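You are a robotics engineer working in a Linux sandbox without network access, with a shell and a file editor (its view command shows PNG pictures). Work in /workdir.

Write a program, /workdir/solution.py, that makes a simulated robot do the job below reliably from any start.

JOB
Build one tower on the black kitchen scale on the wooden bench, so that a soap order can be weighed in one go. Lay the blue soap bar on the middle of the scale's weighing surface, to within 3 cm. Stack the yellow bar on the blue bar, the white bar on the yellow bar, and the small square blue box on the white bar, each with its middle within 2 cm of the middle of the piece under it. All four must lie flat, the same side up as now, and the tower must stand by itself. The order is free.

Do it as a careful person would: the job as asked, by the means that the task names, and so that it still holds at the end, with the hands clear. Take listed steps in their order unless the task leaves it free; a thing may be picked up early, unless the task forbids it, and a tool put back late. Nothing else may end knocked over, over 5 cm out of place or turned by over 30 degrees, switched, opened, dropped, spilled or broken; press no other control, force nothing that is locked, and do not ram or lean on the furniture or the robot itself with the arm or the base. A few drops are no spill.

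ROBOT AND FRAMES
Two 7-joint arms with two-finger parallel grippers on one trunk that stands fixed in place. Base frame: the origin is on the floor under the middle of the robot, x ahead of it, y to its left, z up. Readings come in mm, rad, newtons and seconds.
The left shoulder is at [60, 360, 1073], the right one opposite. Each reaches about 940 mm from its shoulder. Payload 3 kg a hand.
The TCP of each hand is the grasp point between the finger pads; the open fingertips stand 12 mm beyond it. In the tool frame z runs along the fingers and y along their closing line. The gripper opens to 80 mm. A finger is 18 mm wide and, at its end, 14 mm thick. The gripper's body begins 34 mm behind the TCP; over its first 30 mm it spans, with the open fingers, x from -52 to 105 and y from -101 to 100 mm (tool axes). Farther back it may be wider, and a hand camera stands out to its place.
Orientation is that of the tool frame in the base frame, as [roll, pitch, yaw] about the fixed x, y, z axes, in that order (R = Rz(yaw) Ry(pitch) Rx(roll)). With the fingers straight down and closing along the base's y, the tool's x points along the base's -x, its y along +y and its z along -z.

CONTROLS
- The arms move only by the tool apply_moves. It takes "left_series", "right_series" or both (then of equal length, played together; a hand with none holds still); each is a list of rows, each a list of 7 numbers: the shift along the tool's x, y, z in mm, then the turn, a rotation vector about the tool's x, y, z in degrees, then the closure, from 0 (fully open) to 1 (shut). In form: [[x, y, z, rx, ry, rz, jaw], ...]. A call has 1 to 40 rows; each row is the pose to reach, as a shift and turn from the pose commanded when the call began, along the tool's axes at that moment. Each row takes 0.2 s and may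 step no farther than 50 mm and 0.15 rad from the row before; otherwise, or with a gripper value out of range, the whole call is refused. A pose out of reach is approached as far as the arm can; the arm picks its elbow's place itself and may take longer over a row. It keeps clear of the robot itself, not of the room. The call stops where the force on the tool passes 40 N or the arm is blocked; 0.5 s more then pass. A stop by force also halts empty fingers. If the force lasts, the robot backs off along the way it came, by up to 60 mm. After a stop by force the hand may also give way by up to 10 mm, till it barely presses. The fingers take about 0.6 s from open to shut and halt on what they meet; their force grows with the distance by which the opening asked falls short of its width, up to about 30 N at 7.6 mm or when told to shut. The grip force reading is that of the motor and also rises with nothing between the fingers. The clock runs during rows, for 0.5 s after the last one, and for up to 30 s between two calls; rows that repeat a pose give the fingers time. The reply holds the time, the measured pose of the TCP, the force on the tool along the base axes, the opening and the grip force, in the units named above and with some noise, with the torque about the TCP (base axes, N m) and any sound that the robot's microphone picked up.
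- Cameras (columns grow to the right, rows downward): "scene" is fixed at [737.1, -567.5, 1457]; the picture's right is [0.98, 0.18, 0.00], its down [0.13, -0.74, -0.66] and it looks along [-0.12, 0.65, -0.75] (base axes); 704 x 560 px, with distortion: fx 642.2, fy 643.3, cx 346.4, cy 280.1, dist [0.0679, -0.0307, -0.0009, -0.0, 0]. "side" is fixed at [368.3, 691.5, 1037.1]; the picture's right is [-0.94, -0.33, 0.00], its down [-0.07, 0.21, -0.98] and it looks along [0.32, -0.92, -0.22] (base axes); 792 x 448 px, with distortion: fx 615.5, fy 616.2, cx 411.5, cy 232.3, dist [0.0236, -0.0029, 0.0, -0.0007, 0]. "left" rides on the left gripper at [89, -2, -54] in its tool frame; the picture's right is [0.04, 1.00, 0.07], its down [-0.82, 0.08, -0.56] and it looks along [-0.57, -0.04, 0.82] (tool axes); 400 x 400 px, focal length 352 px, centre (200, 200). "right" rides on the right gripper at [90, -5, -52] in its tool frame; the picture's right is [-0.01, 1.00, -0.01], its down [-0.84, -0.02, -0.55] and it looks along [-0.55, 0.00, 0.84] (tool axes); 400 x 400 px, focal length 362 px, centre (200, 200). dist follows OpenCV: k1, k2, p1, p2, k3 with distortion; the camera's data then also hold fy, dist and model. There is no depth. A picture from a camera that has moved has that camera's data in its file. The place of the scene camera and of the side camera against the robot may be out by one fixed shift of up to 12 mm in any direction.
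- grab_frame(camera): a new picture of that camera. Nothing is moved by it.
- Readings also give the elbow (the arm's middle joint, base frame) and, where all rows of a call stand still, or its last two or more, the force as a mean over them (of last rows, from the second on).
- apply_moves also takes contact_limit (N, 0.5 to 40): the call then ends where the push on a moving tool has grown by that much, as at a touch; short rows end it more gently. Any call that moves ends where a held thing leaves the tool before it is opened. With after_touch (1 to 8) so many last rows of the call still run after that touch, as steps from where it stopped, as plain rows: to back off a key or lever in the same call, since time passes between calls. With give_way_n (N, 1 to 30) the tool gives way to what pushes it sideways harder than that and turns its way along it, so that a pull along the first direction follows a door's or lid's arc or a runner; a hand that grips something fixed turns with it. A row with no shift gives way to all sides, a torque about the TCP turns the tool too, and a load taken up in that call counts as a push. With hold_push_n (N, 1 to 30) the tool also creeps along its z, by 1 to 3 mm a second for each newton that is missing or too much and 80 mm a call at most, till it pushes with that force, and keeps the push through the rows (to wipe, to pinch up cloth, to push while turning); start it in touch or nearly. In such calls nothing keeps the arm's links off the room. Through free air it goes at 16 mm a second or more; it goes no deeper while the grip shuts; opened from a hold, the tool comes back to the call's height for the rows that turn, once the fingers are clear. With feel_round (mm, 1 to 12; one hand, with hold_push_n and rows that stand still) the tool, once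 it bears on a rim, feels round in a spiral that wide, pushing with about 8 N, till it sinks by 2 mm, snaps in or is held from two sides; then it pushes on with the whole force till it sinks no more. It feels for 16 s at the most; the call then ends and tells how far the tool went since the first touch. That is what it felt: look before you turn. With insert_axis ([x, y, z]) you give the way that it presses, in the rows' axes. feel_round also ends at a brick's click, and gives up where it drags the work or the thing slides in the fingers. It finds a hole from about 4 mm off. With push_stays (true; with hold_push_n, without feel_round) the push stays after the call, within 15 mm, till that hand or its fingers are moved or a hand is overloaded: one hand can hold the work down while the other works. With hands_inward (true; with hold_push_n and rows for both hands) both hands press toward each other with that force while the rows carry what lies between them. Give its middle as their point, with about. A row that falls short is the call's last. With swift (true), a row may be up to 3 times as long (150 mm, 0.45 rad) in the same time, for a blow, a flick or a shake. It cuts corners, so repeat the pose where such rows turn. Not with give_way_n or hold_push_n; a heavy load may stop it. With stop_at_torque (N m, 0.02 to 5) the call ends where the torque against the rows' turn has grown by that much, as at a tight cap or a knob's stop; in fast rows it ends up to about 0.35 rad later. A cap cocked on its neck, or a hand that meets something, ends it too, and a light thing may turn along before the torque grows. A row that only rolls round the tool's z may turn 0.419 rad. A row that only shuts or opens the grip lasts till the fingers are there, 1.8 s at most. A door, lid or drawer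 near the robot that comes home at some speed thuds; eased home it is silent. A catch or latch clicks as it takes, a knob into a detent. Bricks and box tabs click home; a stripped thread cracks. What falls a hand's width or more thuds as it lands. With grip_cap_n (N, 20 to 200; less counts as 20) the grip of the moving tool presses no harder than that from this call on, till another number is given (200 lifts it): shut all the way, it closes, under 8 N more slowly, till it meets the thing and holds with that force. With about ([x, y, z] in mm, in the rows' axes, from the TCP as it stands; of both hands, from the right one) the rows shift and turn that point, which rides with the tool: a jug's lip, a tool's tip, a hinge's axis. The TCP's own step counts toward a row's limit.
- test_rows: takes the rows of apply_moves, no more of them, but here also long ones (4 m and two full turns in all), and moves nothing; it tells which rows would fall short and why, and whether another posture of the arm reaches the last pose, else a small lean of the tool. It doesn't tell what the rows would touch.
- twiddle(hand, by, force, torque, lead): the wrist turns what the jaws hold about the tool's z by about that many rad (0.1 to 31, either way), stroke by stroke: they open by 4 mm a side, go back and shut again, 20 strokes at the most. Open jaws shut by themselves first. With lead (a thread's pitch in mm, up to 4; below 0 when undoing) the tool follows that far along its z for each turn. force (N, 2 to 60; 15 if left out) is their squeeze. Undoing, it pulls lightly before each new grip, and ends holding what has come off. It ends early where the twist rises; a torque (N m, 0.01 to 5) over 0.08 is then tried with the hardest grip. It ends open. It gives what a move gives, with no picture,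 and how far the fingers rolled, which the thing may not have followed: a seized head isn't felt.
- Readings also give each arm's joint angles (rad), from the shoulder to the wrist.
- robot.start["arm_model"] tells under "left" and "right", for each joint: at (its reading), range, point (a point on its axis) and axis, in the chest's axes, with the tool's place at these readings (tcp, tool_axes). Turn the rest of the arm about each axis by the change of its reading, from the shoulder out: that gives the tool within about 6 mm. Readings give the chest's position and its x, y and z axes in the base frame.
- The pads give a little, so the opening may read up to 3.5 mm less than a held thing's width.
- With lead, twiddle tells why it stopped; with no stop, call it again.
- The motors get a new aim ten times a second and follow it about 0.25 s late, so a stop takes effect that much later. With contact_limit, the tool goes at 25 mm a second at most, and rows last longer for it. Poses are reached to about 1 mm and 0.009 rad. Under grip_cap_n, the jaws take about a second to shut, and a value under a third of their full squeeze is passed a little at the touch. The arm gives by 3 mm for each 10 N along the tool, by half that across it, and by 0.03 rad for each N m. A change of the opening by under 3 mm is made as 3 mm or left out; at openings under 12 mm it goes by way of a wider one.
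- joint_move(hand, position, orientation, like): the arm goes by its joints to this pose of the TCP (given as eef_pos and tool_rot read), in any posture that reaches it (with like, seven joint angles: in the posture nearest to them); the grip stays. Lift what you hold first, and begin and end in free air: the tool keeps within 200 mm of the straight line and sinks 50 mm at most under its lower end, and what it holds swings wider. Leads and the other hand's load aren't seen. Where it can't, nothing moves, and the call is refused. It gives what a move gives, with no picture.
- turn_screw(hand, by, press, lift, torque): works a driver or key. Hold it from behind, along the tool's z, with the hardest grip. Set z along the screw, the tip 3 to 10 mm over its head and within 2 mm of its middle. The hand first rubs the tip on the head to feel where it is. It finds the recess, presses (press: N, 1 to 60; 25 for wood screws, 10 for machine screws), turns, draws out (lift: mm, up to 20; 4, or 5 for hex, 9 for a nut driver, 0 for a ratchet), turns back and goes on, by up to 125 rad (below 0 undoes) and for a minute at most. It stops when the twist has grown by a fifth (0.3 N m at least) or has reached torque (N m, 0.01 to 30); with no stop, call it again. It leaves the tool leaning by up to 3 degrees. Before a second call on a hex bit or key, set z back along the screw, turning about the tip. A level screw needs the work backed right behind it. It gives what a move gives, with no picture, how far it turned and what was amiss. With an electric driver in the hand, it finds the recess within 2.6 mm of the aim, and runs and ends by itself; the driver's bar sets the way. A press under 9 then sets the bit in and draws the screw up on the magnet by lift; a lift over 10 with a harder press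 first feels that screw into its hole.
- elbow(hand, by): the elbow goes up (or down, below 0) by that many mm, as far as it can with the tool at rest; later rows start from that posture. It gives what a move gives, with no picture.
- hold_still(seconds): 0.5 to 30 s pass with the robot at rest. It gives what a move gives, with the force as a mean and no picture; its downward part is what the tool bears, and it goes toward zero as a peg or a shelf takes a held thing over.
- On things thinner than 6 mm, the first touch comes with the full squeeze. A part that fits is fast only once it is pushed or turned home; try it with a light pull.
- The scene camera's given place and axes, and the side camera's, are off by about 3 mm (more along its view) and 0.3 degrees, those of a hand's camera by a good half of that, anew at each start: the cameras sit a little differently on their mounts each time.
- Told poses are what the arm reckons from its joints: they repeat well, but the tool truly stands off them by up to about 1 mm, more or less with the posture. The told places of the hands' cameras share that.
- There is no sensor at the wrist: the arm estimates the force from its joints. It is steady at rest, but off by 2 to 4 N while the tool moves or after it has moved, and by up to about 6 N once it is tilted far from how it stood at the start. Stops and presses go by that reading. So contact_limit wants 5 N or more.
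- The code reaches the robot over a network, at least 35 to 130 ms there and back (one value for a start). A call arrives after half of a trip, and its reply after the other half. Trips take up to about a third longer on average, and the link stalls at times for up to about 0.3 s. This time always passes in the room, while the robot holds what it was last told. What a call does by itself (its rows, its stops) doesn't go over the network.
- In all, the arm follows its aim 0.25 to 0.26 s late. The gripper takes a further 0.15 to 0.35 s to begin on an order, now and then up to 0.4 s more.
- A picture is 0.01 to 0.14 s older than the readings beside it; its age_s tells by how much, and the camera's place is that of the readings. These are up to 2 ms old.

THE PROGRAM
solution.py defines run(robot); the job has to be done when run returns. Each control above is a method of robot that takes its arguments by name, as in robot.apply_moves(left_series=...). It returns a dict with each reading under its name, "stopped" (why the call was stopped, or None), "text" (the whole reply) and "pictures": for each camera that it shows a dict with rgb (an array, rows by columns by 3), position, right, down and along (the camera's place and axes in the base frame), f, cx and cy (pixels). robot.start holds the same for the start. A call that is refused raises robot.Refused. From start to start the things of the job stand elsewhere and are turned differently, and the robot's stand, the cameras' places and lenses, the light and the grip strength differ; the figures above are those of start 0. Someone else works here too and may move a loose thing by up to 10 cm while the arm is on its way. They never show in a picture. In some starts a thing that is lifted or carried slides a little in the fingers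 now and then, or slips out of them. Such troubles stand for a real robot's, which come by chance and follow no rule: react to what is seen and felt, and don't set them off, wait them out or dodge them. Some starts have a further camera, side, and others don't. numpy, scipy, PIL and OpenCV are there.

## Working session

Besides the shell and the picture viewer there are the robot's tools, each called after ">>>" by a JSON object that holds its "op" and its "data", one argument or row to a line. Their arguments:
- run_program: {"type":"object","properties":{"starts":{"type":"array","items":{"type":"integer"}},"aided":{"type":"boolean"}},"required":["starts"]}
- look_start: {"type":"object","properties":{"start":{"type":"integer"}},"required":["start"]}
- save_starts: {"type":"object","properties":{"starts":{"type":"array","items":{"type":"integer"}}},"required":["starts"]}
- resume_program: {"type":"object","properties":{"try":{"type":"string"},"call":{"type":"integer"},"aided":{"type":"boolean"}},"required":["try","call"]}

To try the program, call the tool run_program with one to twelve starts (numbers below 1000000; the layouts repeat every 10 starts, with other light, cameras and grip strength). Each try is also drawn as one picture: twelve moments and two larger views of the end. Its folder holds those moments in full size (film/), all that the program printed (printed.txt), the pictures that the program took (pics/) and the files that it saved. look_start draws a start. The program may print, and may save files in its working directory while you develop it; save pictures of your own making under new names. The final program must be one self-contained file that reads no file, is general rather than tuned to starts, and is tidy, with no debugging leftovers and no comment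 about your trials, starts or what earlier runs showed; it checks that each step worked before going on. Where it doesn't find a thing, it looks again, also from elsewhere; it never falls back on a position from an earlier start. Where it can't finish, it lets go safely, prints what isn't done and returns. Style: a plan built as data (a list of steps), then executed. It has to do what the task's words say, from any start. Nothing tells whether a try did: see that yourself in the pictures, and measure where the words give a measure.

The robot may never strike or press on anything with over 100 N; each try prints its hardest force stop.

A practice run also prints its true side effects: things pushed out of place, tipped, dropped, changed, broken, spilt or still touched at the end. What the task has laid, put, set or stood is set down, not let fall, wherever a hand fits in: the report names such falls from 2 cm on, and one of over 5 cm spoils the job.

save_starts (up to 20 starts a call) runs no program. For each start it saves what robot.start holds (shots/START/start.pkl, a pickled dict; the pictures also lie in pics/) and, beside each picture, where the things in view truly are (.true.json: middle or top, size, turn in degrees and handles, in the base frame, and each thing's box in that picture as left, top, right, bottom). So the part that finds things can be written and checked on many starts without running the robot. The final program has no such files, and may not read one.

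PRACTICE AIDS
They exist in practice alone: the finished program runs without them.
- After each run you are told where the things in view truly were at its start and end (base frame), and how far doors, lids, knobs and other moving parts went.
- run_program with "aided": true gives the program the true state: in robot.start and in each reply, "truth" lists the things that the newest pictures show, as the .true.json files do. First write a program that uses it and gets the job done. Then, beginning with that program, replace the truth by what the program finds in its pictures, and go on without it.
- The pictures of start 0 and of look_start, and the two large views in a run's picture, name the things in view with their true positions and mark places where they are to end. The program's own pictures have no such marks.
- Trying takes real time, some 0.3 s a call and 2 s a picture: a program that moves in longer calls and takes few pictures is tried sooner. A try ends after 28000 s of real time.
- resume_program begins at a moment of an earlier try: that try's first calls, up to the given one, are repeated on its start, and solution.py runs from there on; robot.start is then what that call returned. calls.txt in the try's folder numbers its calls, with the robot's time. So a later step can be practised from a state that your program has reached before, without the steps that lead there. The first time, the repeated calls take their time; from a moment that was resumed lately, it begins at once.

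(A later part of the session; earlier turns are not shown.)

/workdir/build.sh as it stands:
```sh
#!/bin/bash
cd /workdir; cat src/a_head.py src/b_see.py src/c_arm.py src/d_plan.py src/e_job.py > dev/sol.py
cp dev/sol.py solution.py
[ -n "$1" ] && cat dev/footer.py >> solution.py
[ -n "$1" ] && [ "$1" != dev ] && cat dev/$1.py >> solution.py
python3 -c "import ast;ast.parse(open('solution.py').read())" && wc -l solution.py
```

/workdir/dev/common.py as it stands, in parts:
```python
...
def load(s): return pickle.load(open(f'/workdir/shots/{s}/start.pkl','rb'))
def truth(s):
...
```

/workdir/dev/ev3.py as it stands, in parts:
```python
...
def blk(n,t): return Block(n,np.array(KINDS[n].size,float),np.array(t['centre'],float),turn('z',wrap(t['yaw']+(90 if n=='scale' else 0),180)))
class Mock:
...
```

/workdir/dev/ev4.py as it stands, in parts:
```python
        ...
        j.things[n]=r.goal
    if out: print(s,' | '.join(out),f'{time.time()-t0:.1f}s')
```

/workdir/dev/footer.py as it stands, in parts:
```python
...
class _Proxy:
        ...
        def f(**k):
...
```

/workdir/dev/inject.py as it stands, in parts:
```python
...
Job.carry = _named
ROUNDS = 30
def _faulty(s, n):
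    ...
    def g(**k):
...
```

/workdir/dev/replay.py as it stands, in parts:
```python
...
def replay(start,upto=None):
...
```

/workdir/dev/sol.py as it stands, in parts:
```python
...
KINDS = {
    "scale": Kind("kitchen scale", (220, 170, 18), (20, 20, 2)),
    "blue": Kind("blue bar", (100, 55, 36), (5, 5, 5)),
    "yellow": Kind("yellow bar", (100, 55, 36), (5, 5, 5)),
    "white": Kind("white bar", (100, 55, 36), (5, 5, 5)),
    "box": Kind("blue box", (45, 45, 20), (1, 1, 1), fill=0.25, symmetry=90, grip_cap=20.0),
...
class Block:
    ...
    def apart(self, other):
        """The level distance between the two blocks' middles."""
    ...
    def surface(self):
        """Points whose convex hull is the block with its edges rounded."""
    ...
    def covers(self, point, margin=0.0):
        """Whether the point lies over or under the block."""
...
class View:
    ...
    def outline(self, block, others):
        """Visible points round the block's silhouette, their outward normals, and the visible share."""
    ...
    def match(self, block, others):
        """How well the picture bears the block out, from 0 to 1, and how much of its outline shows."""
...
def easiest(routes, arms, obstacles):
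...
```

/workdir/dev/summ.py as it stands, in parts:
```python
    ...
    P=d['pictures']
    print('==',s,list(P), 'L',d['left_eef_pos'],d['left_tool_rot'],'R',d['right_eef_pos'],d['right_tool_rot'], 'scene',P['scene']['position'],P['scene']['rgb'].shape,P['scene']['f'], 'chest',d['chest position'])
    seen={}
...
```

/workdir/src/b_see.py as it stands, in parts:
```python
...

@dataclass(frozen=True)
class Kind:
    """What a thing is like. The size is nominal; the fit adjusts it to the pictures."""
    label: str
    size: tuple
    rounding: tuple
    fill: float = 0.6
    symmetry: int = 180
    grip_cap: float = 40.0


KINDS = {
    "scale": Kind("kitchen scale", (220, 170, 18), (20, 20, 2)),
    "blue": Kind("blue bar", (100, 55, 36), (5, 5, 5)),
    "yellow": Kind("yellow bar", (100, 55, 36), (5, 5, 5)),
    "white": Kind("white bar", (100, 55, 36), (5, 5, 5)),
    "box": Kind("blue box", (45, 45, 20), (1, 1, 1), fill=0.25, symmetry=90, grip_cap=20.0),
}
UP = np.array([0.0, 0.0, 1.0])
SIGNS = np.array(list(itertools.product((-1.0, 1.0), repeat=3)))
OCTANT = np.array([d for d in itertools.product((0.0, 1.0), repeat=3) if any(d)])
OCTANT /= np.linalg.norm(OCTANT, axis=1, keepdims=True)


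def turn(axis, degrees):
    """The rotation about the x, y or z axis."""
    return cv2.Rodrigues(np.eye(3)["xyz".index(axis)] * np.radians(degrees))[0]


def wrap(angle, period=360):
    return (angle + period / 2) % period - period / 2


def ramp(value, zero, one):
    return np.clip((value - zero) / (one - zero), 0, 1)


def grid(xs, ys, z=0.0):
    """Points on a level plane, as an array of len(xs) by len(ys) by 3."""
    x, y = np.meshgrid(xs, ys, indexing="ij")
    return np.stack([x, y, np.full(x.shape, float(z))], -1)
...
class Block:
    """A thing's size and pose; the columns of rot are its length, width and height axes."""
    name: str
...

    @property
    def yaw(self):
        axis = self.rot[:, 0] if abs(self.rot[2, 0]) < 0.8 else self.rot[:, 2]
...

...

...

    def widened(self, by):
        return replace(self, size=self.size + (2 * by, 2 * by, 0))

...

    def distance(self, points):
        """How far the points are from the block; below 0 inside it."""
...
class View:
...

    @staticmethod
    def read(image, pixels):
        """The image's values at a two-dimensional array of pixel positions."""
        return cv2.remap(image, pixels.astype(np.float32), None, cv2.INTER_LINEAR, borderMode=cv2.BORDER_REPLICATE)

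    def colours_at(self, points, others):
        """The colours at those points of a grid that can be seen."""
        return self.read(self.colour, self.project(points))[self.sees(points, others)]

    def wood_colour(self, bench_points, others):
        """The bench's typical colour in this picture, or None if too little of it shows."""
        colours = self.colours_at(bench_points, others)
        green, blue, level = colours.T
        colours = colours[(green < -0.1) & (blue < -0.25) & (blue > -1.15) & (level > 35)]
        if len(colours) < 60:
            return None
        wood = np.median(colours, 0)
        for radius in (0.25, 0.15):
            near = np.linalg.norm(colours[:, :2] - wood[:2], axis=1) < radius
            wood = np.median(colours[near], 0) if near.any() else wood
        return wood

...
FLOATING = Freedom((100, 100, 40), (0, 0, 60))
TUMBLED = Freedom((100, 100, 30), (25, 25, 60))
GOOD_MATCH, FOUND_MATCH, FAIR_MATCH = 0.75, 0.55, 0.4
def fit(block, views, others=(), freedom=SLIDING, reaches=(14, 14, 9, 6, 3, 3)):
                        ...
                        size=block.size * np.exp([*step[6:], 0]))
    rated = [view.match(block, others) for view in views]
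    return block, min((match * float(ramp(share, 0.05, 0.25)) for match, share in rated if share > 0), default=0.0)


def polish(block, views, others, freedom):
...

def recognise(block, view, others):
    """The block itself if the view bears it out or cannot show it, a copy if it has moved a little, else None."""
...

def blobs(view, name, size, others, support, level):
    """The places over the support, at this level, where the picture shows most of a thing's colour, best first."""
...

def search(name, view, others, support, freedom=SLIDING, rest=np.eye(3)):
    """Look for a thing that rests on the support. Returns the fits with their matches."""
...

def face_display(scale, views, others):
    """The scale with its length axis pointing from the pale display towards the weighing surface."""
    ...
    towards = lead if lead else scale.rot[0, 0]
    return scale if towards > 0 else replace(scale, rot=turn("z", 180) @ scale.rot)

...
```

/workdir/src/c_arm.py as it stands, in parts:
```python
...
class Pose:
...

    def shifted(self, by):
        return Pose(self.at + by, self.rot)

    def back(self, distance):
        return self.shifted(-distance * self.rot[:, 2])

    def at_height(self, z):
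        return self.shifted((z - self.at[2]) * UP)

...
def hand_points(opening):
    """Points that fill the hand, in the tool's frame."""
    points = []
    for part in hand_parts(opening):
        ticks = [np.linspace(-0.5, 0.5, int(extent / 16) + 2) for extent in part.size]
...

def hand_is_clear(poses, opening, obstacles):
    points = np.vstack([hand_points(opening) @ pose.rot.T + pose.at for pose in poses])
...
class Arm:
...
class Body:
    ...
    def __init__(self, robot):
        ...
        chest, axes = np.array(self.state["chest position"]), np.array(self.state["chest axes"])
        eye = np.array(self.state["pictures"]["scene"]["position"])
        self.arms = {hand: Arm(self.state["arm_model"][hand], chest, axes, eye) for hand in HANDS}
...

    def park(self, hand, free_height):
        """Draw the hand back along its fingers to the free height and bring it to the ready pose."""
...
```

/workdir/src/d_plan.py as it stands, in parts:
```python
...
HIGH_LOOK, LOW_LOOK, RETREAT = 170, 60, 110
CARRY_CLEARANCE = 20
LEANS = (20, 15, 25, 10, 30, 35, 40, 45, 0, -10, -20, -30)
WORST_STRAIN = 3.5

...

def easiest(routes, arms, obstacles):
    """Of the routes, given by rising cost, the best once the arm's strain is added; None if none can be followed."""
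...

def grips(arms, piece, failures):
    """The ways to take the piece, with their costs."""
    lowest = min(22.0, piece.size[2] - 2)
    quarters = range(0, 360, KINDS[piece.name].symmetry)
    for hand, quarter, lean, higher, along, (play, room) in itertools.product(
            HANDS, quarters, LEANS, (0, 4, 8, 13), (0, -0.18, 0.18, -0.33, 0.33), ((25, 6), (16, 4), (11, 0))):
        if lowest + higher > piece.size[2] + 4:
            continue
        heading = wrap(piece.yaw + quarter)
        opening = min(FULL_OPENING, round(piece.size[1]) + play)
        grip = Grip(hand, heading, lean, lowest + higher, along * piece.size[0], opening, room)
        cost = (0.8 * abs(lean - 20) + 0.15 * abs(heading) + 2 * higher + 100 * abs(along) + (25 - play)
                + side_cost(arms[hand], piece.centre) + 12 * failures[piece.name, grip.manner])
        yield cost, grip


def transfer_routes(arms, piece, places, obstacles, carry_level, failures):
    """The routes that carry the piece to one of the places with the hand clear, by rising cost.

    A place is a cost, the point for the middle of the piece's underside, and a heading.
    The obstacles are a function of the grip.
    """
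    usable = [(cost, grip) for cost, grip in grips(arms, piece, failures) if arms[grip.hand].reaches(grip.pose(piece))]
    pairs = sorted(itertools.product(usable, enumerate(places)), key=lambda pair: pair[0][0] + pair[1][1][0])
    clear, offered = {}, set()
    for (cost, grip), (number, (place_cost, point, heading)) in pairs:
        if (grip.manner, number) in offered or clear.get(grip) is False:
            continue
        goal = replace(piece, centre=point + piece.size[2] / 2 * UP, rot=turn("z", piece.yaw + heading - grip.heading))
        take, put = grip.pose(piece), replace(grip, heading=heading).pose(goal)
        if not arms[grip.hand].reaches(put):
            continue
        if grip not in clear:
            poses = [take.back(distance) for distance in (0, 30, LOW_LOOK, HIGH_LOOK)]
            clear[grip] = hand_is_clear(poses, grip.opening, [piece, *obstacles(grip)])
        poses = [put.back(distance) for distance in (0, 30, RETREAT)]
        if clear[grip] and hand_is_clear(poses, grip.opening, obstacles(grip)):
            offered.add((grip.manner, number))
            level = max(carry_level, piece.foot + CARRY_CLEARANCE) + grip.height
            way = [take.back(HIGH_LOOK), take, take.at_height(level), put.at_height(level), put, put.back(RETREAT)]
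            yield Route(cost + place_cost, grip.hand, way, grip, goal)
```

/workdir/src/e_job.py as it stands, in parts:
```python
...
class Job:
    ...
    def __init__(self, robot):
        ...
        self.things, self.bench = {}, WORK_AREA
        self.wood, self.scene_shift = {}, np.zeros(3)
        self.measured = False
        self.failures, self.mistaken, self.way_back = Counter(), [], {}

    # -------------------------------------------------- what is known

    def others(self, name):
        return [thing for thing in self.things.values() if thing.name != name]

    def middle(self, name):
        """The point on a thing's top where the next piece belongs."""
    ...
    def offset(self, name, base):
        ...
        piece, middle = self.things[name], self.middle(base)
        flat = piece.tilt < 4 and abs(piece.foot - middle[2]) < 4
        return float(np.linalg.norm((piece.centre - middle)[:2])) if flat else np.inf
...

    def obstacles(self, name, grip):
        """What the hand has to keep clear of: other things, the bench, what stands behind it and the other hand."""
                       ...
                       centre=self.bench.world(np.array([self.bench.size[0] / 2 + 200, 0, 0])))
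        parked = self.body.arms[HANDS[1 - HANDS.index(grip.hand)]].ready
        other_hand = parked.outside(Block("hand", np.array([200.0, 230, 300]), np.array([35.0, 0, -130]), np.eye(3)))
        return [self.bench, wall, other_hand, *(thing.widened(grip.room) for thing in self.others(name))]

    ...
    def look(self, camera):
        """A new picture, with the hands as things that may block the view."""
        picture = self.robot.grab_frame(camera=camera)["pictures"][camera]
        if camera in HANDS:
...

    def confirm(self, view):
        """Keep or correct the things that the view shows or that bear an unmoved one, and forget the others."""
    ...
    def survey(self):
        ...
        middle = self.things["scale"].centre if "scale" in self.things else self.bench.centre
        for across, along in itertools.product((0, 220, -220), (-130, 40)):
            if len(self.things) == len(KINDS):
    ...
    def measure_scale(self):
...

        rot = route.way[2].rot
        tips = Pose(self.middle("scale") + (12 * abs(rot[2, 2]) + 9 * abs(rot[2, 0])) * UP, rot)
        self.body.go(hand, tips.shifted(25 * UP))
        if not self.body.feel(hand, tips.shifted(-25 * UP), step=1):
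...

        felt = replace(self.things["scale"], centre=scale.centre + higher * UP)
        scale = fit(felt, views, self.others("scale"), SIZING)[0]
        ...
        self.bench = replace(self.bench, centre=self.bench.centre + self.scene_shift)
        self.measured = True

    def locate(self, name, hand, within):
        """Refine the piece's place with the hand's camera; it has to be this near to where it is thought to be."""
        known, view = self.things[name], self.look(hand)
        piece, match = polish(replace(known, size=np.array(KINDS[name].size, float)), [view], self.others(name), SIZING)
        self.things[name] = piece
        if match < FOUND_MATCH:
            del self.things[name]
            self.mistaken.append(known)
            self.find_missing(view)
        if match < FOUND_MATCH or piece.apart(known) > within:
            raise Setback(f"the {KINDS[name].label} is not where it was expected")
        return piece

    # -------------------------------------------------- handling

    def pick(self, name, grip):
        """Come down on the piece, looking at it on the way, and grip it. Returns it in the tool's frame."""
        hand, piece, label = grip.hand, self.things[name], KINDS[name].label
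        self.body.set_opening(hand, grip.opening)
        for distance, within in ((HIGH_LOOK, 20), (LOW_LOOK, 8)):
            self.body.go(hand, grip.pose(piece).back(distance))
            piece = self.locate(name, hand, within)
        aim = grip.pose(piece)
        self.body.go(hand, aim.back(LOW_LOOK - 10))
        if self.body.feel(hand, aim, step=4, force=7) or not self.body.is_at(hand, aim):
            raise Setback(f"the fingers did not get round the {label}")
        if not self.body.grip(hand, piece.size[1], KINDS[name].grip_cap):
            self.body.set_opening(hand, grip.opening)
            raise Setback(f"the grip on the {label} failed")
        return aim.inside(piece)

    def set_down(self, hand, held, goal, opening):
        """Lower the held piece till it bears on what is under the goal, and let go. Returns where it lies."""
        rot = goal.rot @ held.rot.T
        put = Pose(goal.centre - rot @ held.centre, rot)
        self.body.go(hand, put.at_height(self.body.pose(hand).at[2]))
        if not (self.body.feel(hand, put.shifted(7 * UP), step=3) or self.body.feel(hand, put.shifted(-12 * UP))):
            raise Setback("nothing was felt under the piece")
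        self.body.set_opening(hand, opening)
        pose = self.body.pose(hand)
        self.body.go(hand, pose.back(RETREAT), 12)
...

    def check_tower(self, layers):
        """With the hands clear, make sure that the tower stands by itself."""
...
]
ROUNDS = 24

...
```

```bash
cd /workdir/dev; cat > ev8.py <<'E'
from replay import *
import io,contextlib
R=[]; rec=sol.recognise
def spy(block,view,others):
    near,st=fit(block,[view],others,reaches=(9,6,3,3)); sc=[o for o in others if o.name=='scale']
    on=block.name=='scale' or bool(sc and sc[0].covers(block.centre))
    R.append((cur,block.name,on,near.apart(block),st,view.outline(block,others)[2],view.match(block,others)[0])); return rec(block,view,others)
sol.recognise=spy
for cur in sys.argv[1:]:
    with contextlib.redirect_stdout(io.StringIO()): replay(int(cur))
for n in KINDS:
    for on in (True,False):
        A=np.array([r[3:] for r in R if r[1]==n and r[2]==on and r[5]>=.25])
        if len(A): print(n,on,len(A),'apart',np.percentile(A[:,0],[50,90,99,100]),'match',np.percentile(A[:,1],[0,2,10,50]),'share',np.percentile(A[:,2],[0,10,50]))
print([(r[0],r[1],*np.round(r[3:],2).tolist()) for r in R if r[2] and r[5]>=.25 and (r[3]>5 or r[4]<.55)])
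E
python3 ev8.py 27 86 49 102 46 47 113 114 115 116 117 118
```

```text
scale True 69 apart [0.64 3.04 5.99 6.94] match [0.75 0.8  0.82 0.93] share [0.63 0.78 0.84]
blue True 65 apart [2.97 5.11 6.79 6.93] match [0.78 0.87 0.89 1.  ] share [0.4  0.45 0.58]
blue False 1 apart [11.23 11.23 11.23 11.23] match [0.03 0.03 0.03 0.03] share [1. 1. 1.]
yellow True 52 apart [4.42 6.53 8.12 8.29] match [0.68 0.71 0.76 0.97] share [0.43 0.54 0.6 ]
yellow False 13 apart [0.13 0.22 1.8  2.01] match [0.68 0.74 0.93 1.  ] share [1. 1. 1.]
white True 41 apart [2.34 3.46 3.62 3.63] match [0.49 0.51 0.65 0.98] share [0.33 0.64 0.87]
white False 25 apart [0.08 0.21 0.84 0.96] match [0.85 0.86 0.9  1.  ] share [0.96 1.   1.  ]
box True 20 apart [3.   4.67 6.52 6.53] match [0.83 0.84 0.86 0.91] share [1. 1. 1.]
box False 37 apart [0.65 4.68 5.82 5.92] match [0.38 0.4  0.59 0.84] share [0.63 0.92 1.  ]
[('27', 'yellow', 7.07, 1.0, 1.0, 0.35), ('27', 'yellow', 8.29, 1.0, 0.64, 0.23), ('27', 'yellow', 7.96, 1.0, 0.6, 0.22), ('27', 'box', 6.53, 0.92, 1.0, 0.31), ('27', 'yellow', 7.87, 1.0, 0.6, 0.22), ('27', 'box', 6.51, 0.92, 1.0, 0.32), ('27', 'yellow', 7.92, 1.0, 0.6, 0.22), ('86', 'scale', 5.02, 1.0, 0.78, 0.84), ('102', 'scale', 6.94, 0.96, 0.63, 0.62), ('102', 'yellow', 5.66, 0.96, 0.43, 0.21), ('102', 'yellow', 5.7, 0.94, 0.43, 0.21), ('102', 'yellow', 5.72, 0.96, 0.43, 0.21), ('47', 'yellow', 5.14, 1.0, 1.0, 0.58), ('47', 'yellow', 5.06, 1.0, 0.58, 0.6), ('47', 'blue', 5.13, 1.0, 0.58, 0.51), ('47', 'yellow', 5.03, 1.0, 0.58, 0.59), ('47', 'blue', 5.08, 1.0, 0.58, 0.56), ('47', 'yellow', 5.11, 1.0, 0.58, 0.57), ('47', 'yellow', 5.21, 1.0, 0.58, 0.57), ('47', 'blue', 5.02, 1.0, 0.58, 0.57), ('113', 'blue', 6.71, 1.0, 1.0, 0.29), ('113', 'blue', 6.93, 0.87, 0.41, 0.37), ('113', 'blue', 6.57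, 1.0, 0.57, 0.41), ('113', 'yellow', 6.62, 1.0, 0.49, 0.27), ('113', 'yellow', 5.29, 0.98, 0.58, 0.36), ('113', 'blue', 6.61, 1.0, 0.57, 0.44), ('113', 'yellow', 5.25, 0.98, 0.58, 0.36), ('113', 'blue', 6.5, 1.0, 0.57, 0.43), ('113', 'yellow', 5.26, 0.98, 0.58, 0.33), ('113', 'blue', 6.69, 1.0, 0.57, 0.41), ('114', 'white', 2.72, 0.52, 0.84, 0.72), ('114', 'white', 2.71, 0.49, 0.84, 0.72), ('116', 'scale', 5.54, 0.75, 0.65, 0.56), ('116', 'yellow', 5.08, 0.84, 0.57, 0.46), ('116', 'yellow', 5.05, 0.84, 0.57, 0.46), ('116', 'yellow', 5.05, 0.84, 0.57, 0.46)]
```

```bash
cd /workdir; cp -r src src_v2; python3 - <<'E'
def sub(f,a,b):
    s=open(f).read(); assert s.count(a)==1,(f,a,s.count(a)); open(f,'w').write(s.replace(a,b))
def between(f,a,b,new):
    s=open(f).read(); i=s.index(a); j=s.index(b,i) if b else len(s); open(f,'w').write(s[:i]+new+s[j:])
B,C,D,E='src/b_see.py','src/c_arm.py','src/d_plan.py','src/e_job.py'
sub(B,'    symmetry: int = 180\n','')
sub(B,'fill=0.25, symmetry=90, ','fill=0.25, ')
sub(B,'''the columns of rot are its length, width and height axes."""''','''the columns of rot are its length, width and height axes, as it lies now."""''')
between(B,'''    @property
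    def yaw(self):''','''    @property
    def height''','''    @staticmethod
    def nominal(name, on_side, centre, rot):
        return Block(name, np.array(KINDS[name].size, float)[[0, 2, 1] if on_side else [0, 1, 2]], centre, rot)

    @property
    def yaw(self):
        return float(np.degrees(np.arctan2(self.rot[1, 0], self.rot[0, 0])))

    @property
    def leans(self):
        return self.rot[2, 2] < np.cos(np.radians(6))

    @property
    def on_side(self):
        return self.size[2] > self.size[1]

    @property
    def symmetry(self):
        return 90 if self.size[1] > 0.85 * self.size[0] else 180

''')
sub(B,'''    def widened(self, by):''','''    def shifted(self, by):
        return replace(self, centre=self.centre + by)

    def turned(self, degrees):
        """The block turned about its own height axis."""
        return replace(self, rot=self.rot @ turn("z", degrees))

    def widened(self, by):''')
sub(B,'''    def distance(self, points):''','''    def filling(self, inset=0.0):
        """Points that fill the block, less a rim."""
        ticks = [np.linspace(-0.5, 0.5, int(extent / 16) + 2) * extent for extent in self.size - 2 * inset]
        return self.world(np.array(list(itertools.product(*ticks))))

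    def gap(self, others, inset=0.0):
        """How far the block, less a rim, is from the nearest of the others; below 0 where they overlap."""
        points = self.filling(inset)
        return min((other.distance(points).min() for other in others), default=np.inf)

    def distance(self, points):''')
sub(B,'TUMBLED = Freedom','LEANING = Freedom')
sub(B,'''    rated = [view.match(block, others) for view in views]
    return block, min((match * float(ramp(share, 0.05, 0.25)) for match, share in rated if share > 0), default=0.0)
''','''    rated = [view.match(block, others) for view in views]
    match = min((match * ramp(share, 0.05, 0.25) for match, share in rated if share > 0), default=0.0)
    return block, float(match * ramp(np.abs(moved * spread)[6:].max(), 0.16, 0.09))
''')
between(B,'def recognise(','def blobs(','''def fit_leaning(block, view, others, level):
    """Like fit, for a block that may lean and has its lowest edge at the level."""
    def settled(block):
        ray = block.centre - view.eye
        return block.shifted(ray * (level - block.foot) / ray[2])

    block = fit(settled(block), [view], others, LEANING, reaches=(20, 14, 9, 6, 3, 3))[0]
    if not block.leans:
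        block = replace(block, rot=turn("z", block.yaw))
    block, match = fit(settled(block), [view], others, reaches=(6, 3, 3))
    return block, match * (block.rot[2, 2] > 0.65)


def recognise(block, view, others):
    """The block itself if the view bears it out or cannot show it, a copy if it has moved a little, else None."""
    play = max(7.0, 0.055 * block.size[0])
    near, staying = fit(block, [view], others, reaches=(7, 5, 3, 3))
    staying *= near.apart(block) < play
    if staying >= 0.9 or view.outline(block, others)[2] < 0.25:
        return block
    moved, match = fit(block, [view], others, reaches=(35, 30, 20, 12, 6, 3))
    if moved.apart(block) >= play and match >= max(GOOD_MATCH, staying + 0.15):
        return moved
    return block if staying >= FAIR_MATCH else None


''')
between(B,'def search(','def face_display(','''def fits_at(place, name, view, others, level, freedom):
    """Fits for a thing seen at the place, resting at the level: flat, then on its side, then leaning."""
    upright = []
    for on_side in (False, True):
        guess = Block.nominal(name, on_side, place, np.eye(3))
        guess = guess.shifted((level - guess.foot) * UP)
        rough = [fit(guess.turned(yaw), [view], others, reaches=(25, 18, 12, 6)) for yaw in range(0, guess.symmetry, 30)]
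        block, match = polish(max(rough, key=lambda f: f[1])[0], [view], others, freedom)
        yield block, match
        upright.append(block)
        if name == "scale":
            return
    for block, (axis, angle) in itertools.product(upright, (("x", 25), ("x", -25), ("y", 18), ("y", -18))):
        if block.gap(others) < 30:
            yield fit_leaning(replace(block, rot=block.rot @ turn(axis, angle)), view, others, level)


def search(name, view, others, support, freedom=SLIDING):
    """Look for a thing that rests on the support. Yields the ways that it could lie there, with their matches."""
    size = np.array(KINDS[name].size, float)
    props = [other for other in others if other.top > support.top + 4]
    for place in blobs(view, name, size, others, support, support.top + size[2] / 2)[:4]:
        for block, match in fits_at(place, name, view, others, support.top, freedom):
            rests = block.gap(props) < 10 if block.leans else support.covers(block.centre, 6)
            if match > 0 and rests and block.gap(others, inset=8) > 0:
                match *= ramp(view.outline(block, others)[2], 0.25, 0.7)
                match *= np.interp(view.bench_around(block, others), (0.05, 0.35, 0.8), (0, 0.7, 1))
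                yield block, float(match)
                if match >= 0.9:
                    break


''')
sub(B,'replace(scale, rot=turn("z", 180) @ scale.rot)','scale.turned(180)')

sub(C,'''    def shifted(self, by):
        return Pose(''','''    @staticmethod
    def holding(held, block):
        """The pose that brings a block, given in the tool's frame, to where the other block is."""
        rot = block.rot @ held.rot.T
        return Pose(block.centre - rot @ held.centre, rot)

    @staticmethod
    def touching(point, rot):
        """The pose in which the fingertips' lower edges are level with the point and either side of it."""
        return Pose(point - rot @ [-9 * np.sign(rot[2, 0]), 0, 12], rot)

    def shifted(self, by):
        return Pose(''')
between(C,'''    points = []
    for part in hand_parts''','def hand_is_clear','''    return np.vstack([part.filling() for part in hand_parts(opening)])


''')

between(D,'@dataclass(frozen=True)\nclass Grip','def easiest','''@dataclass(frozen=True)
class Grip:
    """How a hand takes a piece: its turn and lean on it, the TCP's height and offset, and the room kept from others."""
    hand: str
    quarter: int
    lean: float
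    height: float
    along: float
    opening: float
    room: float

    def pose(self, piece):
        piece = piece.turned(self.quarter)
        at = piece.world(np.array([self.along, 0, self.height - piece.size[2] / 2]))
        return Pose(at, piece.rot @ attitude(0, self.lean))

    def manner(self, piece):
        return piece.name, self.hand, round(wrap(piece.yaw + self.quarter) / 45), self.lean


@dataclass(frozen=True, eq=False)
class Place:
    """Where a piece could be set down: the point under its middle, the hand's heading, and the piece's roll."""
    cost: float
    point: np.ndarray
    heading: float
    roll: float = 0.0


@dataclass(frozen=True, eq=False)
class Route:
    """The poses that a hand passes from its ready pose on, and the posture to begin in."""
    cost: float
    hand: str
    way: list
    opening: float = FULL_OPENING
    manner: tuple = ()
    posture: np.ndarray = None


''')
sub(D,'CARRY_CLEARANCE = 20\n','CARRY_CLEARANCE = 20\nDRAG_OPENING = 14\n')
between(D,'def grips(',None,'''def grips(arms, piece, failures):
    """The ways to take the piece that are within reach, with their costs."""
    lowest = min(22.0, piece.size[2] - 2)
    heights = [lowest + higher for higher in (0, 4, 8, 13, 21, 28) if lowest + higher <= piece.size[2] + 4]
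    for hand, quarter, lean, height, along, (play, room) in itertools.product(
            HANDS, range(0, 360, piece.symmetry), LEANS, heights, (0, -0.18, 0.18, -0.33, 0.33),
            ((25, 6), (16, 4), (11, 0))):
        opening = min(FULL_OPENING, round(piece.size[1]) + play)
        grip = Grip(hand, quarter, lean, height, along * piece.size[0], opening, room)
        if arms[hand].reaches(grip.pose(piece)):
            yield (0.8 * abs(lean - 20) + 0.15 * abs(wrap(piece.yaw + quarter)) + 2 * (height - lowest) + 100 * abs(along)
                   + (25 - play) + side_cost(arms[hand], piece.centre) + 12 * failures[grip.manner(piece)]), grip


def transfer_routes(arms, piece, places, obstacles, carry_level, failures):
    """The routes that carry the piece to one of the places with the hand clear, by rising cost.

    The obstacles are a function of the hand and of the room to be kept.
    """
    pairs = itertools.product(grips(arms, piece, failures), places)
    clear, offered = {}, set()
    for (cost, grip), place in sorted(pairs, key=lambda pair: pair[0][0] + pair[1].cost):
        if clear.get(grip) is False or (grip.manner(piece), place) in offered:
            continue
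        take, things = grip.pose(piece), obstacles(grip.hand, grip.room)
        if grip not in clear:
            poses = [take.back(distance) for distance in (0, 30, LOW_LOOK, HIGH_LOOK)]
            clear[grip] = hand_is_clear(poses, grip.opening, [piece, *things])
        goal = replace(piece, centre=place.point, rot=turn("z", place.heading - grip.quarter) @ turn("x", place.roll))
        put = grip.pose(goal.shifted(goal.height / 2 * UP))
        poses = [put.back(distance) for distance in (0, 30, RETREAT)]
        if clear[grip] and arms[grip.hand].reaches(put) and hand_is_clear(poses, grip.opening, things):
            offered.add((grip.manner(piece), place))
            hanging = max(take.at[2] - piece.foot, put.at[2] - place.point[2])
            level = max(carry_level, piece.foot + CARRY_CLEARANCE) + hanging
            way = [take.back(HIGH_LOOK), take, take.at_height(level), put.at_height(level), put, put.back(RETREAT)]
            yield Route(cost + place.cost, grip.hand, way, grip.opening, grip.manner(piece))


def drag_routes(arms, piece, shifts, obstacles, failures):
    """The routes that set the fingertips on the piece and draw it by one of the shifts, by rising cost."""
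    routes = []
    for (rank, shift), (hand, arm), heading, lean, along in itertools.product(
            enumerate(shifts), arms.items(), range(-120, 121, 30), (0, 20, 35, 50), (0, -0.3, 0.3)):
        touch = Pose.touching(piece.world(piece.size * (along, 0, 0.5)), attitude(heading, lean))
        way = [touch.back(HIGH_LOOK), touch, touch.shifted(shift), touch.shifted(shift).back(RETREAT)]
        manner = piece.name, hand, heading, lean, along
        cost = 5 * rank + 0.15 * abs(heading) + 0.5 * abs(lean - 20) + 60 * abs(along) + side_cost(arm, piece.centre)
        if arm.reaches(touch):
            routes.append(Route(cost + 12 * failures[manner], hand, way, DRAG_OPENING, manner))
    return (route for route in sorted(routes, key=lambda route: route.cost)
            if hand_is_clear([*route.way, route.way[1].back(LOW_LOOK)], DRAG_OPENING, obstacles(route.hand, 3)))
''')

sub(E,'''        self.wood, self.scene_shift = {}, np.zeros(3)
        self.measured = False
        self.failures, self.mistaken, self.way_back = Counter(), [], {}
''','''        self.measured = False
        self.wood = {}                      # the bench's colour in each camera
        self.scene_shift = np.zeros(3)      # the correction of the scene camera's place
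        self.shown = {}                     # where the scene camera first showed each known block
        self.mistaken = []                  # finds that a closer look did not bear out
        self.failures = Counter()           # how often each manner of handling a piece has failed
        self.way_back = {}                  # for each hand, how to put back what it holds
        self.left_at = {}                   # where the hand was when each piece left it
''')
sub(E,'''flat = piece.tilt < 4 and abs(''','''flat = not piece.leans and not piece.on_side and abs(''')
sub(E,'def obstacles(self, name, grip):','def obstacles(self, name, hand, room):')
sub(E,'HANDS.index(grip.hand)','HANDS.index(hand)')
sub(E,'thing.widened(grip.room)','thing.widened(room)')
between(E,'    def confirm(self','    def park(self','''    def follow(self, thing, view, others):
        """Like recognise, but against the scene camera's first sight of the thing, so that its errors cancel."""
        if thing not in self.shown:
            near, match = fit(thing, [view], others, reaches=(9, 6, 3, 3))
            if match >= FAIR_MATCH and near.apart(thing) < 12:
                self.shown[thing] = near
        shown = self.shown.get(thing, thing)
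        seen = recognise(shown, view, others)
        if seen is shown:
            return thing
        return seen and seen.shifted(thing.centre - shown.centre)

    def confirm(self, view):
        """Keep or correct the things that the view shows or that bear an unmoved one, and forget the others."""
        steady = []
        for thing in sorted(self.things.values(), key=lambda thing: -thing.top):
            seen = self.follow(thing, view, self.others(thing.name))
            if not seen and any(other.foot > thing.top - 4 and thing.covers(other.centre) for other in steady):
                seen = thing
            if seen is thing:
                steady.append(thing)
            elif seen:
                self.things[thing.name] = seen
            else:
                del self.things[thing.name]

    def find(self, name, view, mistaken=()):
        """The likeliest way that the piece lies in the view, or None, and its rating."""
        others, best = self.others(name), (None, 0.0)
        for support in (self.bench, *others):
            for piece, match in search(name, view, others, support):
                oddities = (support is not self.bench) + int(piece.on_side) + 1.5 * piece.leans
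                wrong = any(other.name == name and other.apart(piece) < 15 for other in mistaken)
                if match >= FOUND_MATCH and match * 0.9 ** oddities > best[1] and not wrong:
                    best = piece, match * 0.9 ** oddities
        return best

    def find_missing(self, view, mistaken=()):
        """Search the view for each thing whose place is not known, leaving out finds that proved mistaken."""
        if "scale" not in self.things:
            found = search("scale", view, self.others("scale"), self.bench, SLIDING if self.measured else FLOATING)
            scale, match = max(found, key=lambda f: f[1], default=(None, 0))
            if match < FAIR_MATCH:
                return
            self.things["scale"] = face_display(scale, [view], self.others("scale"))
            if not self.measured:
                self.bench = find_bench(view, scale, WORK_AREA)
        for name in [name for name in KINDS if name not in self.things]:
            piece = self.find(name, view, mistaken)[0]
            if piece:
                self.things[name] = piece

''')
sub(E,'for across, along in itertools.product((0, 220, -220), (-130, 40)):','for along, across in itertools.product((130, 0), (0, -220, 220)):')
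sub(E,'''        rot = route.way[2].rot
        tips = Pose(self.middle("scale") + (12 * abs(rot[2, 2]) + 9 * abs(rot[2, 0])) * UP, rot)
''','''        tips = Pose.touching(self.middle("scale"), route.way[2].rot)
''')
between(E,'        felt = replace(','        self.measured = True','''        scale = fit(self.things["scale"].shifted(higher * UP), views, self.others("scale"), SIZING)[0]
        self.scene_shift = scale.centre - rough.centre
        self.things = {name: thing.shifted(self.scene_shift) for name, thing in self.things.items()}
        self.things["scale"], self.bench = scale, self.bench.shifted(self.scene_shift)
''')
between(E,'    def locate(self','    def check_tower(','''    def locate(self, name, hand, within):
        """Refine the piece's place with the hand's camera; it has to be this near to where it is thought to be."""
        view, others, known = self.look(hand), self.others(name), self.things.pop(name)
        guess = Block.nominal(name, known.on_side, known.centre, known.rot)
        piece, match = fit_leaning(guess, view, others, known.foot) if known.leans else polish(guess, [view], others, SIZING)
        rival, rating = self.find(name, view) if match < GOOD_MATCH else (None, 0.0)
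        if match >= max(FOUND_MATCH, rating - 0.1):
            self.things[name] = piece
            if piece.apart(known) <= within and np.abs(piece.rot - known.rot).max() < 0.25:
                return piece
        elif rival:
            self.things[name] = rival
        else:
            self.mistaken.append(known)
        raise Setback(f"the {KINDS[name].label} is not where it was expected")

    # -------------------------------------------------- handling

    def approach(self, name, route):
        """Come near the piece, looking at it on the way. Returns the pose in which the hand meets it."""
        hand, piece = route.hand, self.things[name]
        held = route.way[1].inside(piece)
        self.failures[route.manner] += 1
        self.body.set_opening(hand, route.opening)
        for distance, within in ((HIGH_LOOK, 20), (LOW_LOOK, 8)):
            self.body.go(hand, Pose.holding(held, piece).back(distance))
            piece = self.locate(name, hand, within)
        aim = Pose.holding(held, piece)
        self.body.go(hand, aim.back(LOW_LOOK - 10))
        return aim

    def pick(self, name, route):
        """Come down on the piece and grip it. Returns it in the tool's frame."""
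        hand, aim, kind = route.hand, self.approach(name, route), KINDS[name]
        if self.body.feel(hand, aim, step=4, force=7) or not self.body.is_at(hand, aim):
            raise Setback(f"the fingers did not get round the {kind.label}")
        if not self.body.grip(hand, self.things[name].size[1], kind.grip_cap):
            self.body.set_opening(hand, route.opening)
            raise Setback(f"the grip on the {kind.label} failed")
        return aim.inside(self.things[name])

    def set_down(self, hand, put, opening):
        """Lower the hand towards the pose till the held piece bears on something, and let go."""
        self.body.go(hand, put.at_height(self.body.pose(hand).at[2]))
        if not (self.body.feel(hand, put.shifted(7 * UP), step=3) or self.body.feel(hand, put.shifted(-12 * UP))):
            raise Setback("nothing was felt under the piece")
        self.body.set_opening(hand, opening)
        self.body.go(hand, self.body.pose(hand).back(RETREAT), 12)

    def carry(self, name, places, base=None):
        """Bring the piece to the best of the places. Returns whether one hand could do that at all."""
        route = self.start_route(transfer_routes(self.body.arms, self.things[name], places, partial(self.obstacles, name),
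                                                 self.tallest(name) + CARRY_CLEARANCE, self.failures))
        if not route:
            return False
        hand, over, put = route.hand, *route.way[3:5]
        held = self.pick(name, route)
        lifted = self.body.pose(hand).at_height(over.at[2])
        self.way_back[hand] = held, self.things.pop(name), lifted
        try:
            self.body.go(hand, lifted, 15)
            self.body.go(hand, over, 20)
            if base:
                others = [*self.others(base), over.outside(held)]
                if self.follow(self.things[base], self.look("scene"), others) is not self.things[base]:
                    raise Setback(f"the {KINDS[base].label} has been moved")
            self.set_down(hand, put, route.opening)
        finally:
            self.left_at[name] = self.body.pose(hand).at
        self.failures[route.manner] -= 1
        if not put.outside(held).leans:
            self.things[name] = put.outside(held)
            self.locate(name, hand, 15)
        return True

    def drag(self, name, spots):
        """Draw a piece that cannot be gripped towards a free spot. Returns whether one hand could do that at all."""
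        piece, scale, shifts = self.things[name], self.things["scale"], []
        keys = replace(scale, size=scale.size * (0.2, 1, 1), centre=scale.world(scale.size * (-0.4, 0, 1)))
        for spot in sorted(spots, key=lambda spot: np.linalg.norm(spot - piece.centre)):
            shift = (spot - piece.centre) * (1, 1, 0)
            shift *= min(1.0, DRAG_LENGTH / np.linalg.norm(shift))
            if all(piece.shifted(share * shift).gap([keys, *self.others(name)], inset=3) > 0 for share in (0.3, 0.6, 1)):
                shifts.append(shift)
        route = self.start_route(drag_routes(self.body.arms, piece, shifts[:3], partial(self.obstacles, name), self.failures))
        if not route:
            return False
        hand, aim = route.hand, self.approach(name, route)
        if not (self.body.feel(hand, aim.back(8), step=3) or self.body.feel(hand, aim.back(-12))):
            raise Setback(f"the {KINDS[name].label} was not felt")
        del self.things[name]
        self.body.move(hand, self.body.pose(hand).shifted(route.way[2].at - route.way[1].at), 4, hold_push_n=8)
        return True

    def free_hands(self):
        """Put back whatever is still held after a setback, and bring the hands out of the way."""
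        for hand in filter(self.body.holds, HANDS):
            held, origin, lifted = self.way_back[hand]
            self.body.move(hand, self.body.pose(hand).at_height(lifted.at[2]), 15)
            self.body.move(hand, lifted, 20)
            lowest = Pose.holding(held, origin.shifted((self.bench.top - origin.foot) * UP))
            self.set_down(hand, lowest, min(FULL_OPENING, held.size[1] + 16))
        self.park()

    def free_spots(self):
        """Points on the bench beside the scale where the scene camera shows bare wood."""
        view, scale = self.look("scene"), self.things["scale"]
        rot = turn("z", wrap(scale.yaw, 180))
        spots = scale.centre + grid((-120, -70, -20), (-260, -210, -160, 160, 210, 260), -scale.size[2] / 2) @ rot.T
        patch = grid(np.arange(-65, 66, 5), np.arange(-55, 56, 5)) @ rot.T
        return [spot for spot in spots.reshape(-1, 3) if view.read(view.maps["wood"], view.project(spot + patch)).mean() > 0.85]

    def put_aside(self, name):
        """Bring the piece to a free spot of the bench; one that lies on its side is tipped back over its edge."""
        piece, spots, yaw = self.things[name], self.free_spots(), wrap(self.things["scale"].yaw, 180)
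        places = [Place((spot[0] + abs(spot[1])) / 8 + about / 9, spot, yaw + about) for spot in spots for about in (0, 180)]
        if piece.on_side:
            # It has rolled away from where it left the hand, so its top faces that way.
            if piece.local(self.left_at.get(name, self.middle("scale")))[1] > 0:
                self.things[name] = piece.turned(180)
            roll = np.degrees(np.arctan2(piece.size[1], piece.size[2])) + 5
            places = [replace(place, cost=place.cost - 100, roll=roll) for place in places] + places
        if not self.carry(name, places) and not self.drag(name, spots):
            self.mistaken.append(self.things.pop(name))
            raise Setback(f"no way was found to move the {KINDS[name].label}")
        self.survey()

    def stack(self, name, base, tolerance):
        """Lay the piece on the middle of the base, well within the tolerance."""
        if self.offset(name, base) < tolerance / 2:
            return
        yaw = wrap(self.things[base].yaw, 180)
        places = [Place(abs(skew) / 2, self.middle(base), yaw + skew) for skew in (0, 15, -15, 30, -30, 50, -50, 180)]
        in_the_way = [piece.name for below in (name, base) for piece in self.lying_on(below) if piece.name != name]
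        if in_the_way or self.things[name].on_side or not self.carry(name, places, base):
            first = (*in_the_way, name)[0]
            self.put_aside(first)
            raise Setback(f"the {KINDS[first].label} had to be moved aside first")
        self.survey()
        if self.offset(name, base) >= tolerance / 2:
            raise Setback(f"the {KINDS[name].label} does not lie well")

''')
sub(D,'DRAG_OPENING = 14','DRAG_OPENING, DRAG_LENGTH = 14, 90')
sub(E,'ROUNDS = 24','ROUNDS = 30')
E
./build.sh inject; cd dev; cat > ev9.py <<'E'
# perception of fallen pieces in logged aided pictures
from ev3 import *
import glob
for p in sorted(glob.glob(f'/workdir/runs/{sys.argv[1]}*/log.pkl')):
    L=pickle.load(open(p,'rb')); t=truth(int(p.split('start')[1].split('/')[0])%10); state=L[0][2]; seen=set()
    for i,(n,k,r) in enumerate(L):
        if isinstance(r,str): continue
        if n!='grab_frame': state=r; continue
        T=r['truth']; T=T['things'] if isinstance(T,dict) else T
        bars=[b for b in T if 'soap' in b['name']]
        if k['camera']=='scene' and len(bars)==3: W=dict(zip(['blue','yellow','white'],bars)); W['scale']=([b for b in T if b['name']=='kitchen scale']+[t['scale']])[0]; W['box']=([b for b in T if 'blue box' in b['name']]+[t['box']])[0]
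        if i<8: continue
        for name,b in W.items():
            key=(name,tuple(b['centre']),k['camera'],tuple(np.round(np.array(state['right_eef_pos']+state['left_eef_pos'])/20)))
            if b['tilt']>2 and k['camera']!='side' and key not in seen and any(x['centre']==b['centre'] for x in T if 'centre' in x):
                seen.add(key); m=Mock(L[0][2]); m.pic=r['pictures'][k['camera']]; j=Job(m); j.body.state=state
                j.things={q:blk(q,W[q]) for q in W if q!=name}; sc=j.things['scale']; j.bench=Block('bench',np.array([430.,900,20]),np.array([*sc.centre[:2],sc.foot-10]),sc.rot)
                try: v=j.look(k['camera'])
                except Setback: continue
                if k['camera']=='scene': j.scene_shift=sc.centre-fit(sc,[v],j.others('scale'),FLOATING,(30,25,18,12,6,3))[0].centre; v=j.look('scene')
                t0=time.time(); f,ra=j.find(name,v)
                print(p.split('/')[-2],i,k['camera'],name,'tilt',b['tilt'],'->',f and (f.centre-b['centre'],'side' if f.on_side else '',round(np.degrees(np.arccos(min(1,f.rot[2,2])))),round(wrap(f.yaw-b['yaw'],180))),round(ra,2),f'{time.time()-t0:.1f}s')
E
python3 ev9.py 014
```

```text
1296 solution.py
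014_start1 127 scene yellow tilt 26 -> None 0.0 0.2s
014_start1 131 scene yellow tilt 26 -> (array([ -2.41,   0.7 , -10.  ]), '', 0, 0) 0.89 0.8s
014_start1 135 right yellow tilt 26 -> (array([-0.72, -0.54,  0.42]), '', 26, 0) 0.85 0.5s
014_start1 137 right yellow tilt 26 -> (array([-0.44, -0.34,  0.3 ]), '', 25, 0) 0.71 0.6s
014_start1 143 scene yellow tilt 26 -> None 0.0 1.2s
014_start1 166 scene white tilt 90 -> (array([-4.9 , -2.14,  0.5 ]), 'side', 0, 0) 0.81 0.9s
014_start1 170 scene white tilt 90 -> (array([-4.51,  3.22,  0.5 ]), 'side', 0, 0) 0.81 1.9s
014_start1 173 right white tilt 90 -> None 0.0 0.0s
014_start1 178 right white tilt 90 -> (array([-0.71,  0.86,  0.5 ]), 'side', 0, 0) 0.81 0.8s
014_start1 183 left white tilt 90 -> None 0.0 0.3s
014_start1 188 left white tilt 90 -> None 0.0 0.1s
014_start1 193 right white tilt 90 -> None 0.0 0.2s
014_start1 198 right white tilt 90 -> (array([-0.81, -0.61,  0.5 ]), 'side', 0, 0) 0.64 0.4s
014_start1 210 right white tilt 90 -> (array([-1.06,  0.62,  0.5 ]), 'side', 0, 0) 0.81 0.8s
014_start3 112 scene yellow tilt 90 -> None 0.0 0.2s
014_start3 116 scene yellow tilt 90 -> (array([-1.67,  2.21, -9.  ]), '', 0, -2) 0.86 0.6s
014_start3 120 left yellow tilt 90 -> (array([-0.92, -1.1 ,  0.5 ]), 'side', 0, 0) 0.81 0.4s
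014_start3 122 left yellow tilt 90 -> (array([ 1.18, -1.  ,  0.5 ]), 'side', 0, 0) 0.81 0.7s
014_start3 128 scene yellow tilt 91 -> None 0.0 1.1s
014_start3 138 scene yellow tilt 90 -> (array([-1.25, -4.43,  0.5 ]), 'side', 0, 0) 0.81 1.2s
014_start3 142 right yellow tilt 90 -> None 0.0 0.0s
014_start3 144 right yellow tilt 90 -> None 0.0 0.0s
014_start3 151 scene yellow tilt 90 -> None 0.0 0.2s
014_start3 155 scene yellow tilt 90 -> (array([-1.68, -1.6 ,  0.5 ]), 'side', 0, 0) 0.81 1.1s
014_start3 159 right yellow tilt 90 -> (array([-0.34,  2.27,  0.5 ]), 'side', 0, 0) 0.81 0.5s
014_start3 161 right yellow tilt 90 -> (array([-1.76,  1.21,  0.5 ]), 'side', 0, 0) 0.7 1.2s
014_start3 168 scene yellow tilt 90 -> (array([-2.13, -2.3 ,  0.5 ]), 'side', 0, 0) 0.81 1.1s
014_start3 173 left yellow tilt 90 -> None 0.0 0.0s
014_start3 178 left yellow tilt 90 -> (array([ 0.46, -0.16,  0.5 ]), 'side', 0, 0) 0.81 0.5s
014_start9 29 scene blue tilt 4 -> (array([-0.6,  3. , -1. ]), '', 0, -1) 0.9 0.6s
014_start9 33 scene blue tilt 4 -> (array([-0.95,  2.89, -1.  ]), '', 0, -1) 0.9 1.0s
014_start9 37 right blue tilt 4 -> (array([-0.14, -0.79, -1.  ]), '', 0, 0) 0.9 0.3s
014_start9 39 right blue tilt 4 -> (array([-0.88,  0.05, -1.  ]), '', 0, 0) 0.89 0.6s
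014_start9 85 scene yellow tilt 90 -> None 0.0 1.1s
014_start9 89 scene yellow tilt 90 -> (array([-1.17, -1.47,  0.5 ]), 'side', 0, 0) 0.8 1.2s
014_start9 93 right yellow tilt 90 -> (array([-0.58, -0.84,  0.5 ]), 'side', 0, 0) 0.77 0.4s
014_start9 95 right yellow tilt 90 -> (array([-1.17,  0.94,  0.5 ]), 'side', 0, 0) 0.76 0.6s
014_start9 106 left yellow tilt 90 -> (array([-0.5 , -0.71,  0.5 ]), 'side', 0, 0) 0.81 0.4s
014_start9 113 right yellow tilt 90 -> (array([-0.51, -0.54,  0.5 ]), 'side', 0, 0) 0.79 0.4s
014_start9 120 left yellow tilt 90 -> (array([-1.54,  0.26,  0.5 ]), 'side', 0, 0) 0.8 0.4s
014_start9 127 left yellow tilt 90 -> (array([-1.35, -1.13,  0.5 ]), 'side', 0, 0) 0.81 0.4s
```

```bash
cd /workdir; python3 - <<'E'
def sub(f,a,b):
    s=open(f).read(); assert s.count(a)==1,(f,a,s.count(a)); open(f,'w').write(s.replace(a,b))
E='src/e_job.py'
sub(E,'''        places = [Place((spot[0] + abs(spot[1])) / 8 + about / 9, spot, yaw + about) for spot in spots for about in (0, 180)]
''','''        places = [Place((spot[0] + abs(spot[1] - piece.centre[1]) / 2) / 8 + about / 9, spot, yaw + about)
                  for spot in spots for about in (0, 180)]
''')
sub(E,'grid((-120, -70, -20), (-260, -210, -160, 160, 210, 260), ','grid((-120, -40), (-250, -180, 180, 250), ')
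E
./build.sh inject; cd dev; cat > ev10.py <<'E'
# planner coverage for pieces in awkward places
from ev3 import *
import sol
rng=np.random.default_rng(int(sys.argv[1])); C=Counter(); T=[]
class Got(Exception): pass
def start_route(self,routes):
    r=easiest(routes,self.body.arms,[self.bench,*self.things.values()])
    if r: raise Got(r)
Job.start_route=start_route
def spots(self):
    sc=self.things['scale']; rot=turn('z',wrap(sc.yaw,180)); S=(sc.centre+grid((-120,-40),(-250,-180,180,250),-9)@rot.T).reshape(-1,3); patch=grid(np.arange(-65,66,5),np.arange(-55,56,5),10)@rot.T
    return [s for s in S if np.mean(np.min([t.widened(10).distance(s+patch) for t in self.things.values()],0)>0)>.85]
Job.free_spots=spots
for s in range(10):
  for kind in sys.argv[2].split(',')*int(sys.argv[3]):
    t=truth(s); j=Job(Mock(load(s)))
    if 'scale' not in t: t['scale']=dict(centre=[t['pan']['top'][0]-18,t['pan']['top'][1],t['pan']['top'][2]-9],yaw=t['pan']['yaw'])
    j.things={n:blk(n,t[n]) for n in KINDS}; sc=j.things['scale']; j.bench=Block('bench',np.array([430.,780,20]),np.array([*sc.centre[:2],sc.foot-10]),sc.rot)
    k=2 if kind=='wall' else rng.integers(1,4)
    for n,base,_ in LAYERS[:k]: j.things[n]=replace(j.things[n],centre=j.middle(base)+j.things[n].size[2]/2*UP,rot=sc.rot)
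    n,base,tol=LAYERS[k]; p0=j.things[n]
    while True:
        side=-1 if n=='white' else 1
        if kind=='wall': a=rng.uniform(-1.2,1.2); p=p0.shifted(rng.uniform(70,100)*np.array([np.cos(a),np.sin(a),0])).turned(rng.uniform(-10,10))
        else:
            c=j.middle('scale')+[rng.uniform(-70,50),side*rng.uniform(50,150),0]; p=Block.nominal(n,kind=='side',c,turn('z',rng.uniform(-20,20)))
            p=p.shifted(((sc.top if sc.covers(c) else sc.foot)-p.foot+.1)*UP)
        if p.gap(j.others(n))>0 and j.bench.local(p.surface())[:,0].max()<212: break
    j.things[n]=p; t0=time.time()
    try: j.stack(n,base,tol)
    except Got as g:
        r=g.args[0]; what='drag' if len(r.way)==4 else 'tip' if r.way[4].outside(r.way[1].inside(j.things[n])).leans else 'stack' if sc.covers(r.way[4].at) else 'aside'
    except Setback: what='NONE'; print(s,kind,n,sc.local(p.centre).round(),round(p.yaw),len(spots(j)))
    C[kind,what]+=1; T.append(time.time()-t0)
print(sorted(C.items()),np.percentile(T,[50,90,100]))
E
(timeout 550 python3 ev10.py 0 flat,side 3 > o1.txt 2>&1 &  timeout 550 python3 ev10.py 1 wall 6 > o2.txt 2>&1; wait); cat o1.txt o2.txt
```

```text
1297 solution.py
2 flat box [64. 85. 19.] -16 8
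2 side box [62. 60. 32.] 9 8
8 side box [16. 61. 32.] -4 8
[(('flat', 'NONE'), 1), (('flat', 'drag'), 7), (('flat', 'stack'), 22), (('side', 'NONE'), 2), (('side', 'drag'), 13), (('side', 'tip'), 15)] [1.6  5.58 8.26]
2 wall white [151. -96.   9.] 28 7
[(('wall', 'NONE'), 1), (('wall', 'drag'), 3), (('wall', 'stack'), 56)] [0.4  1.31 1.96]
```

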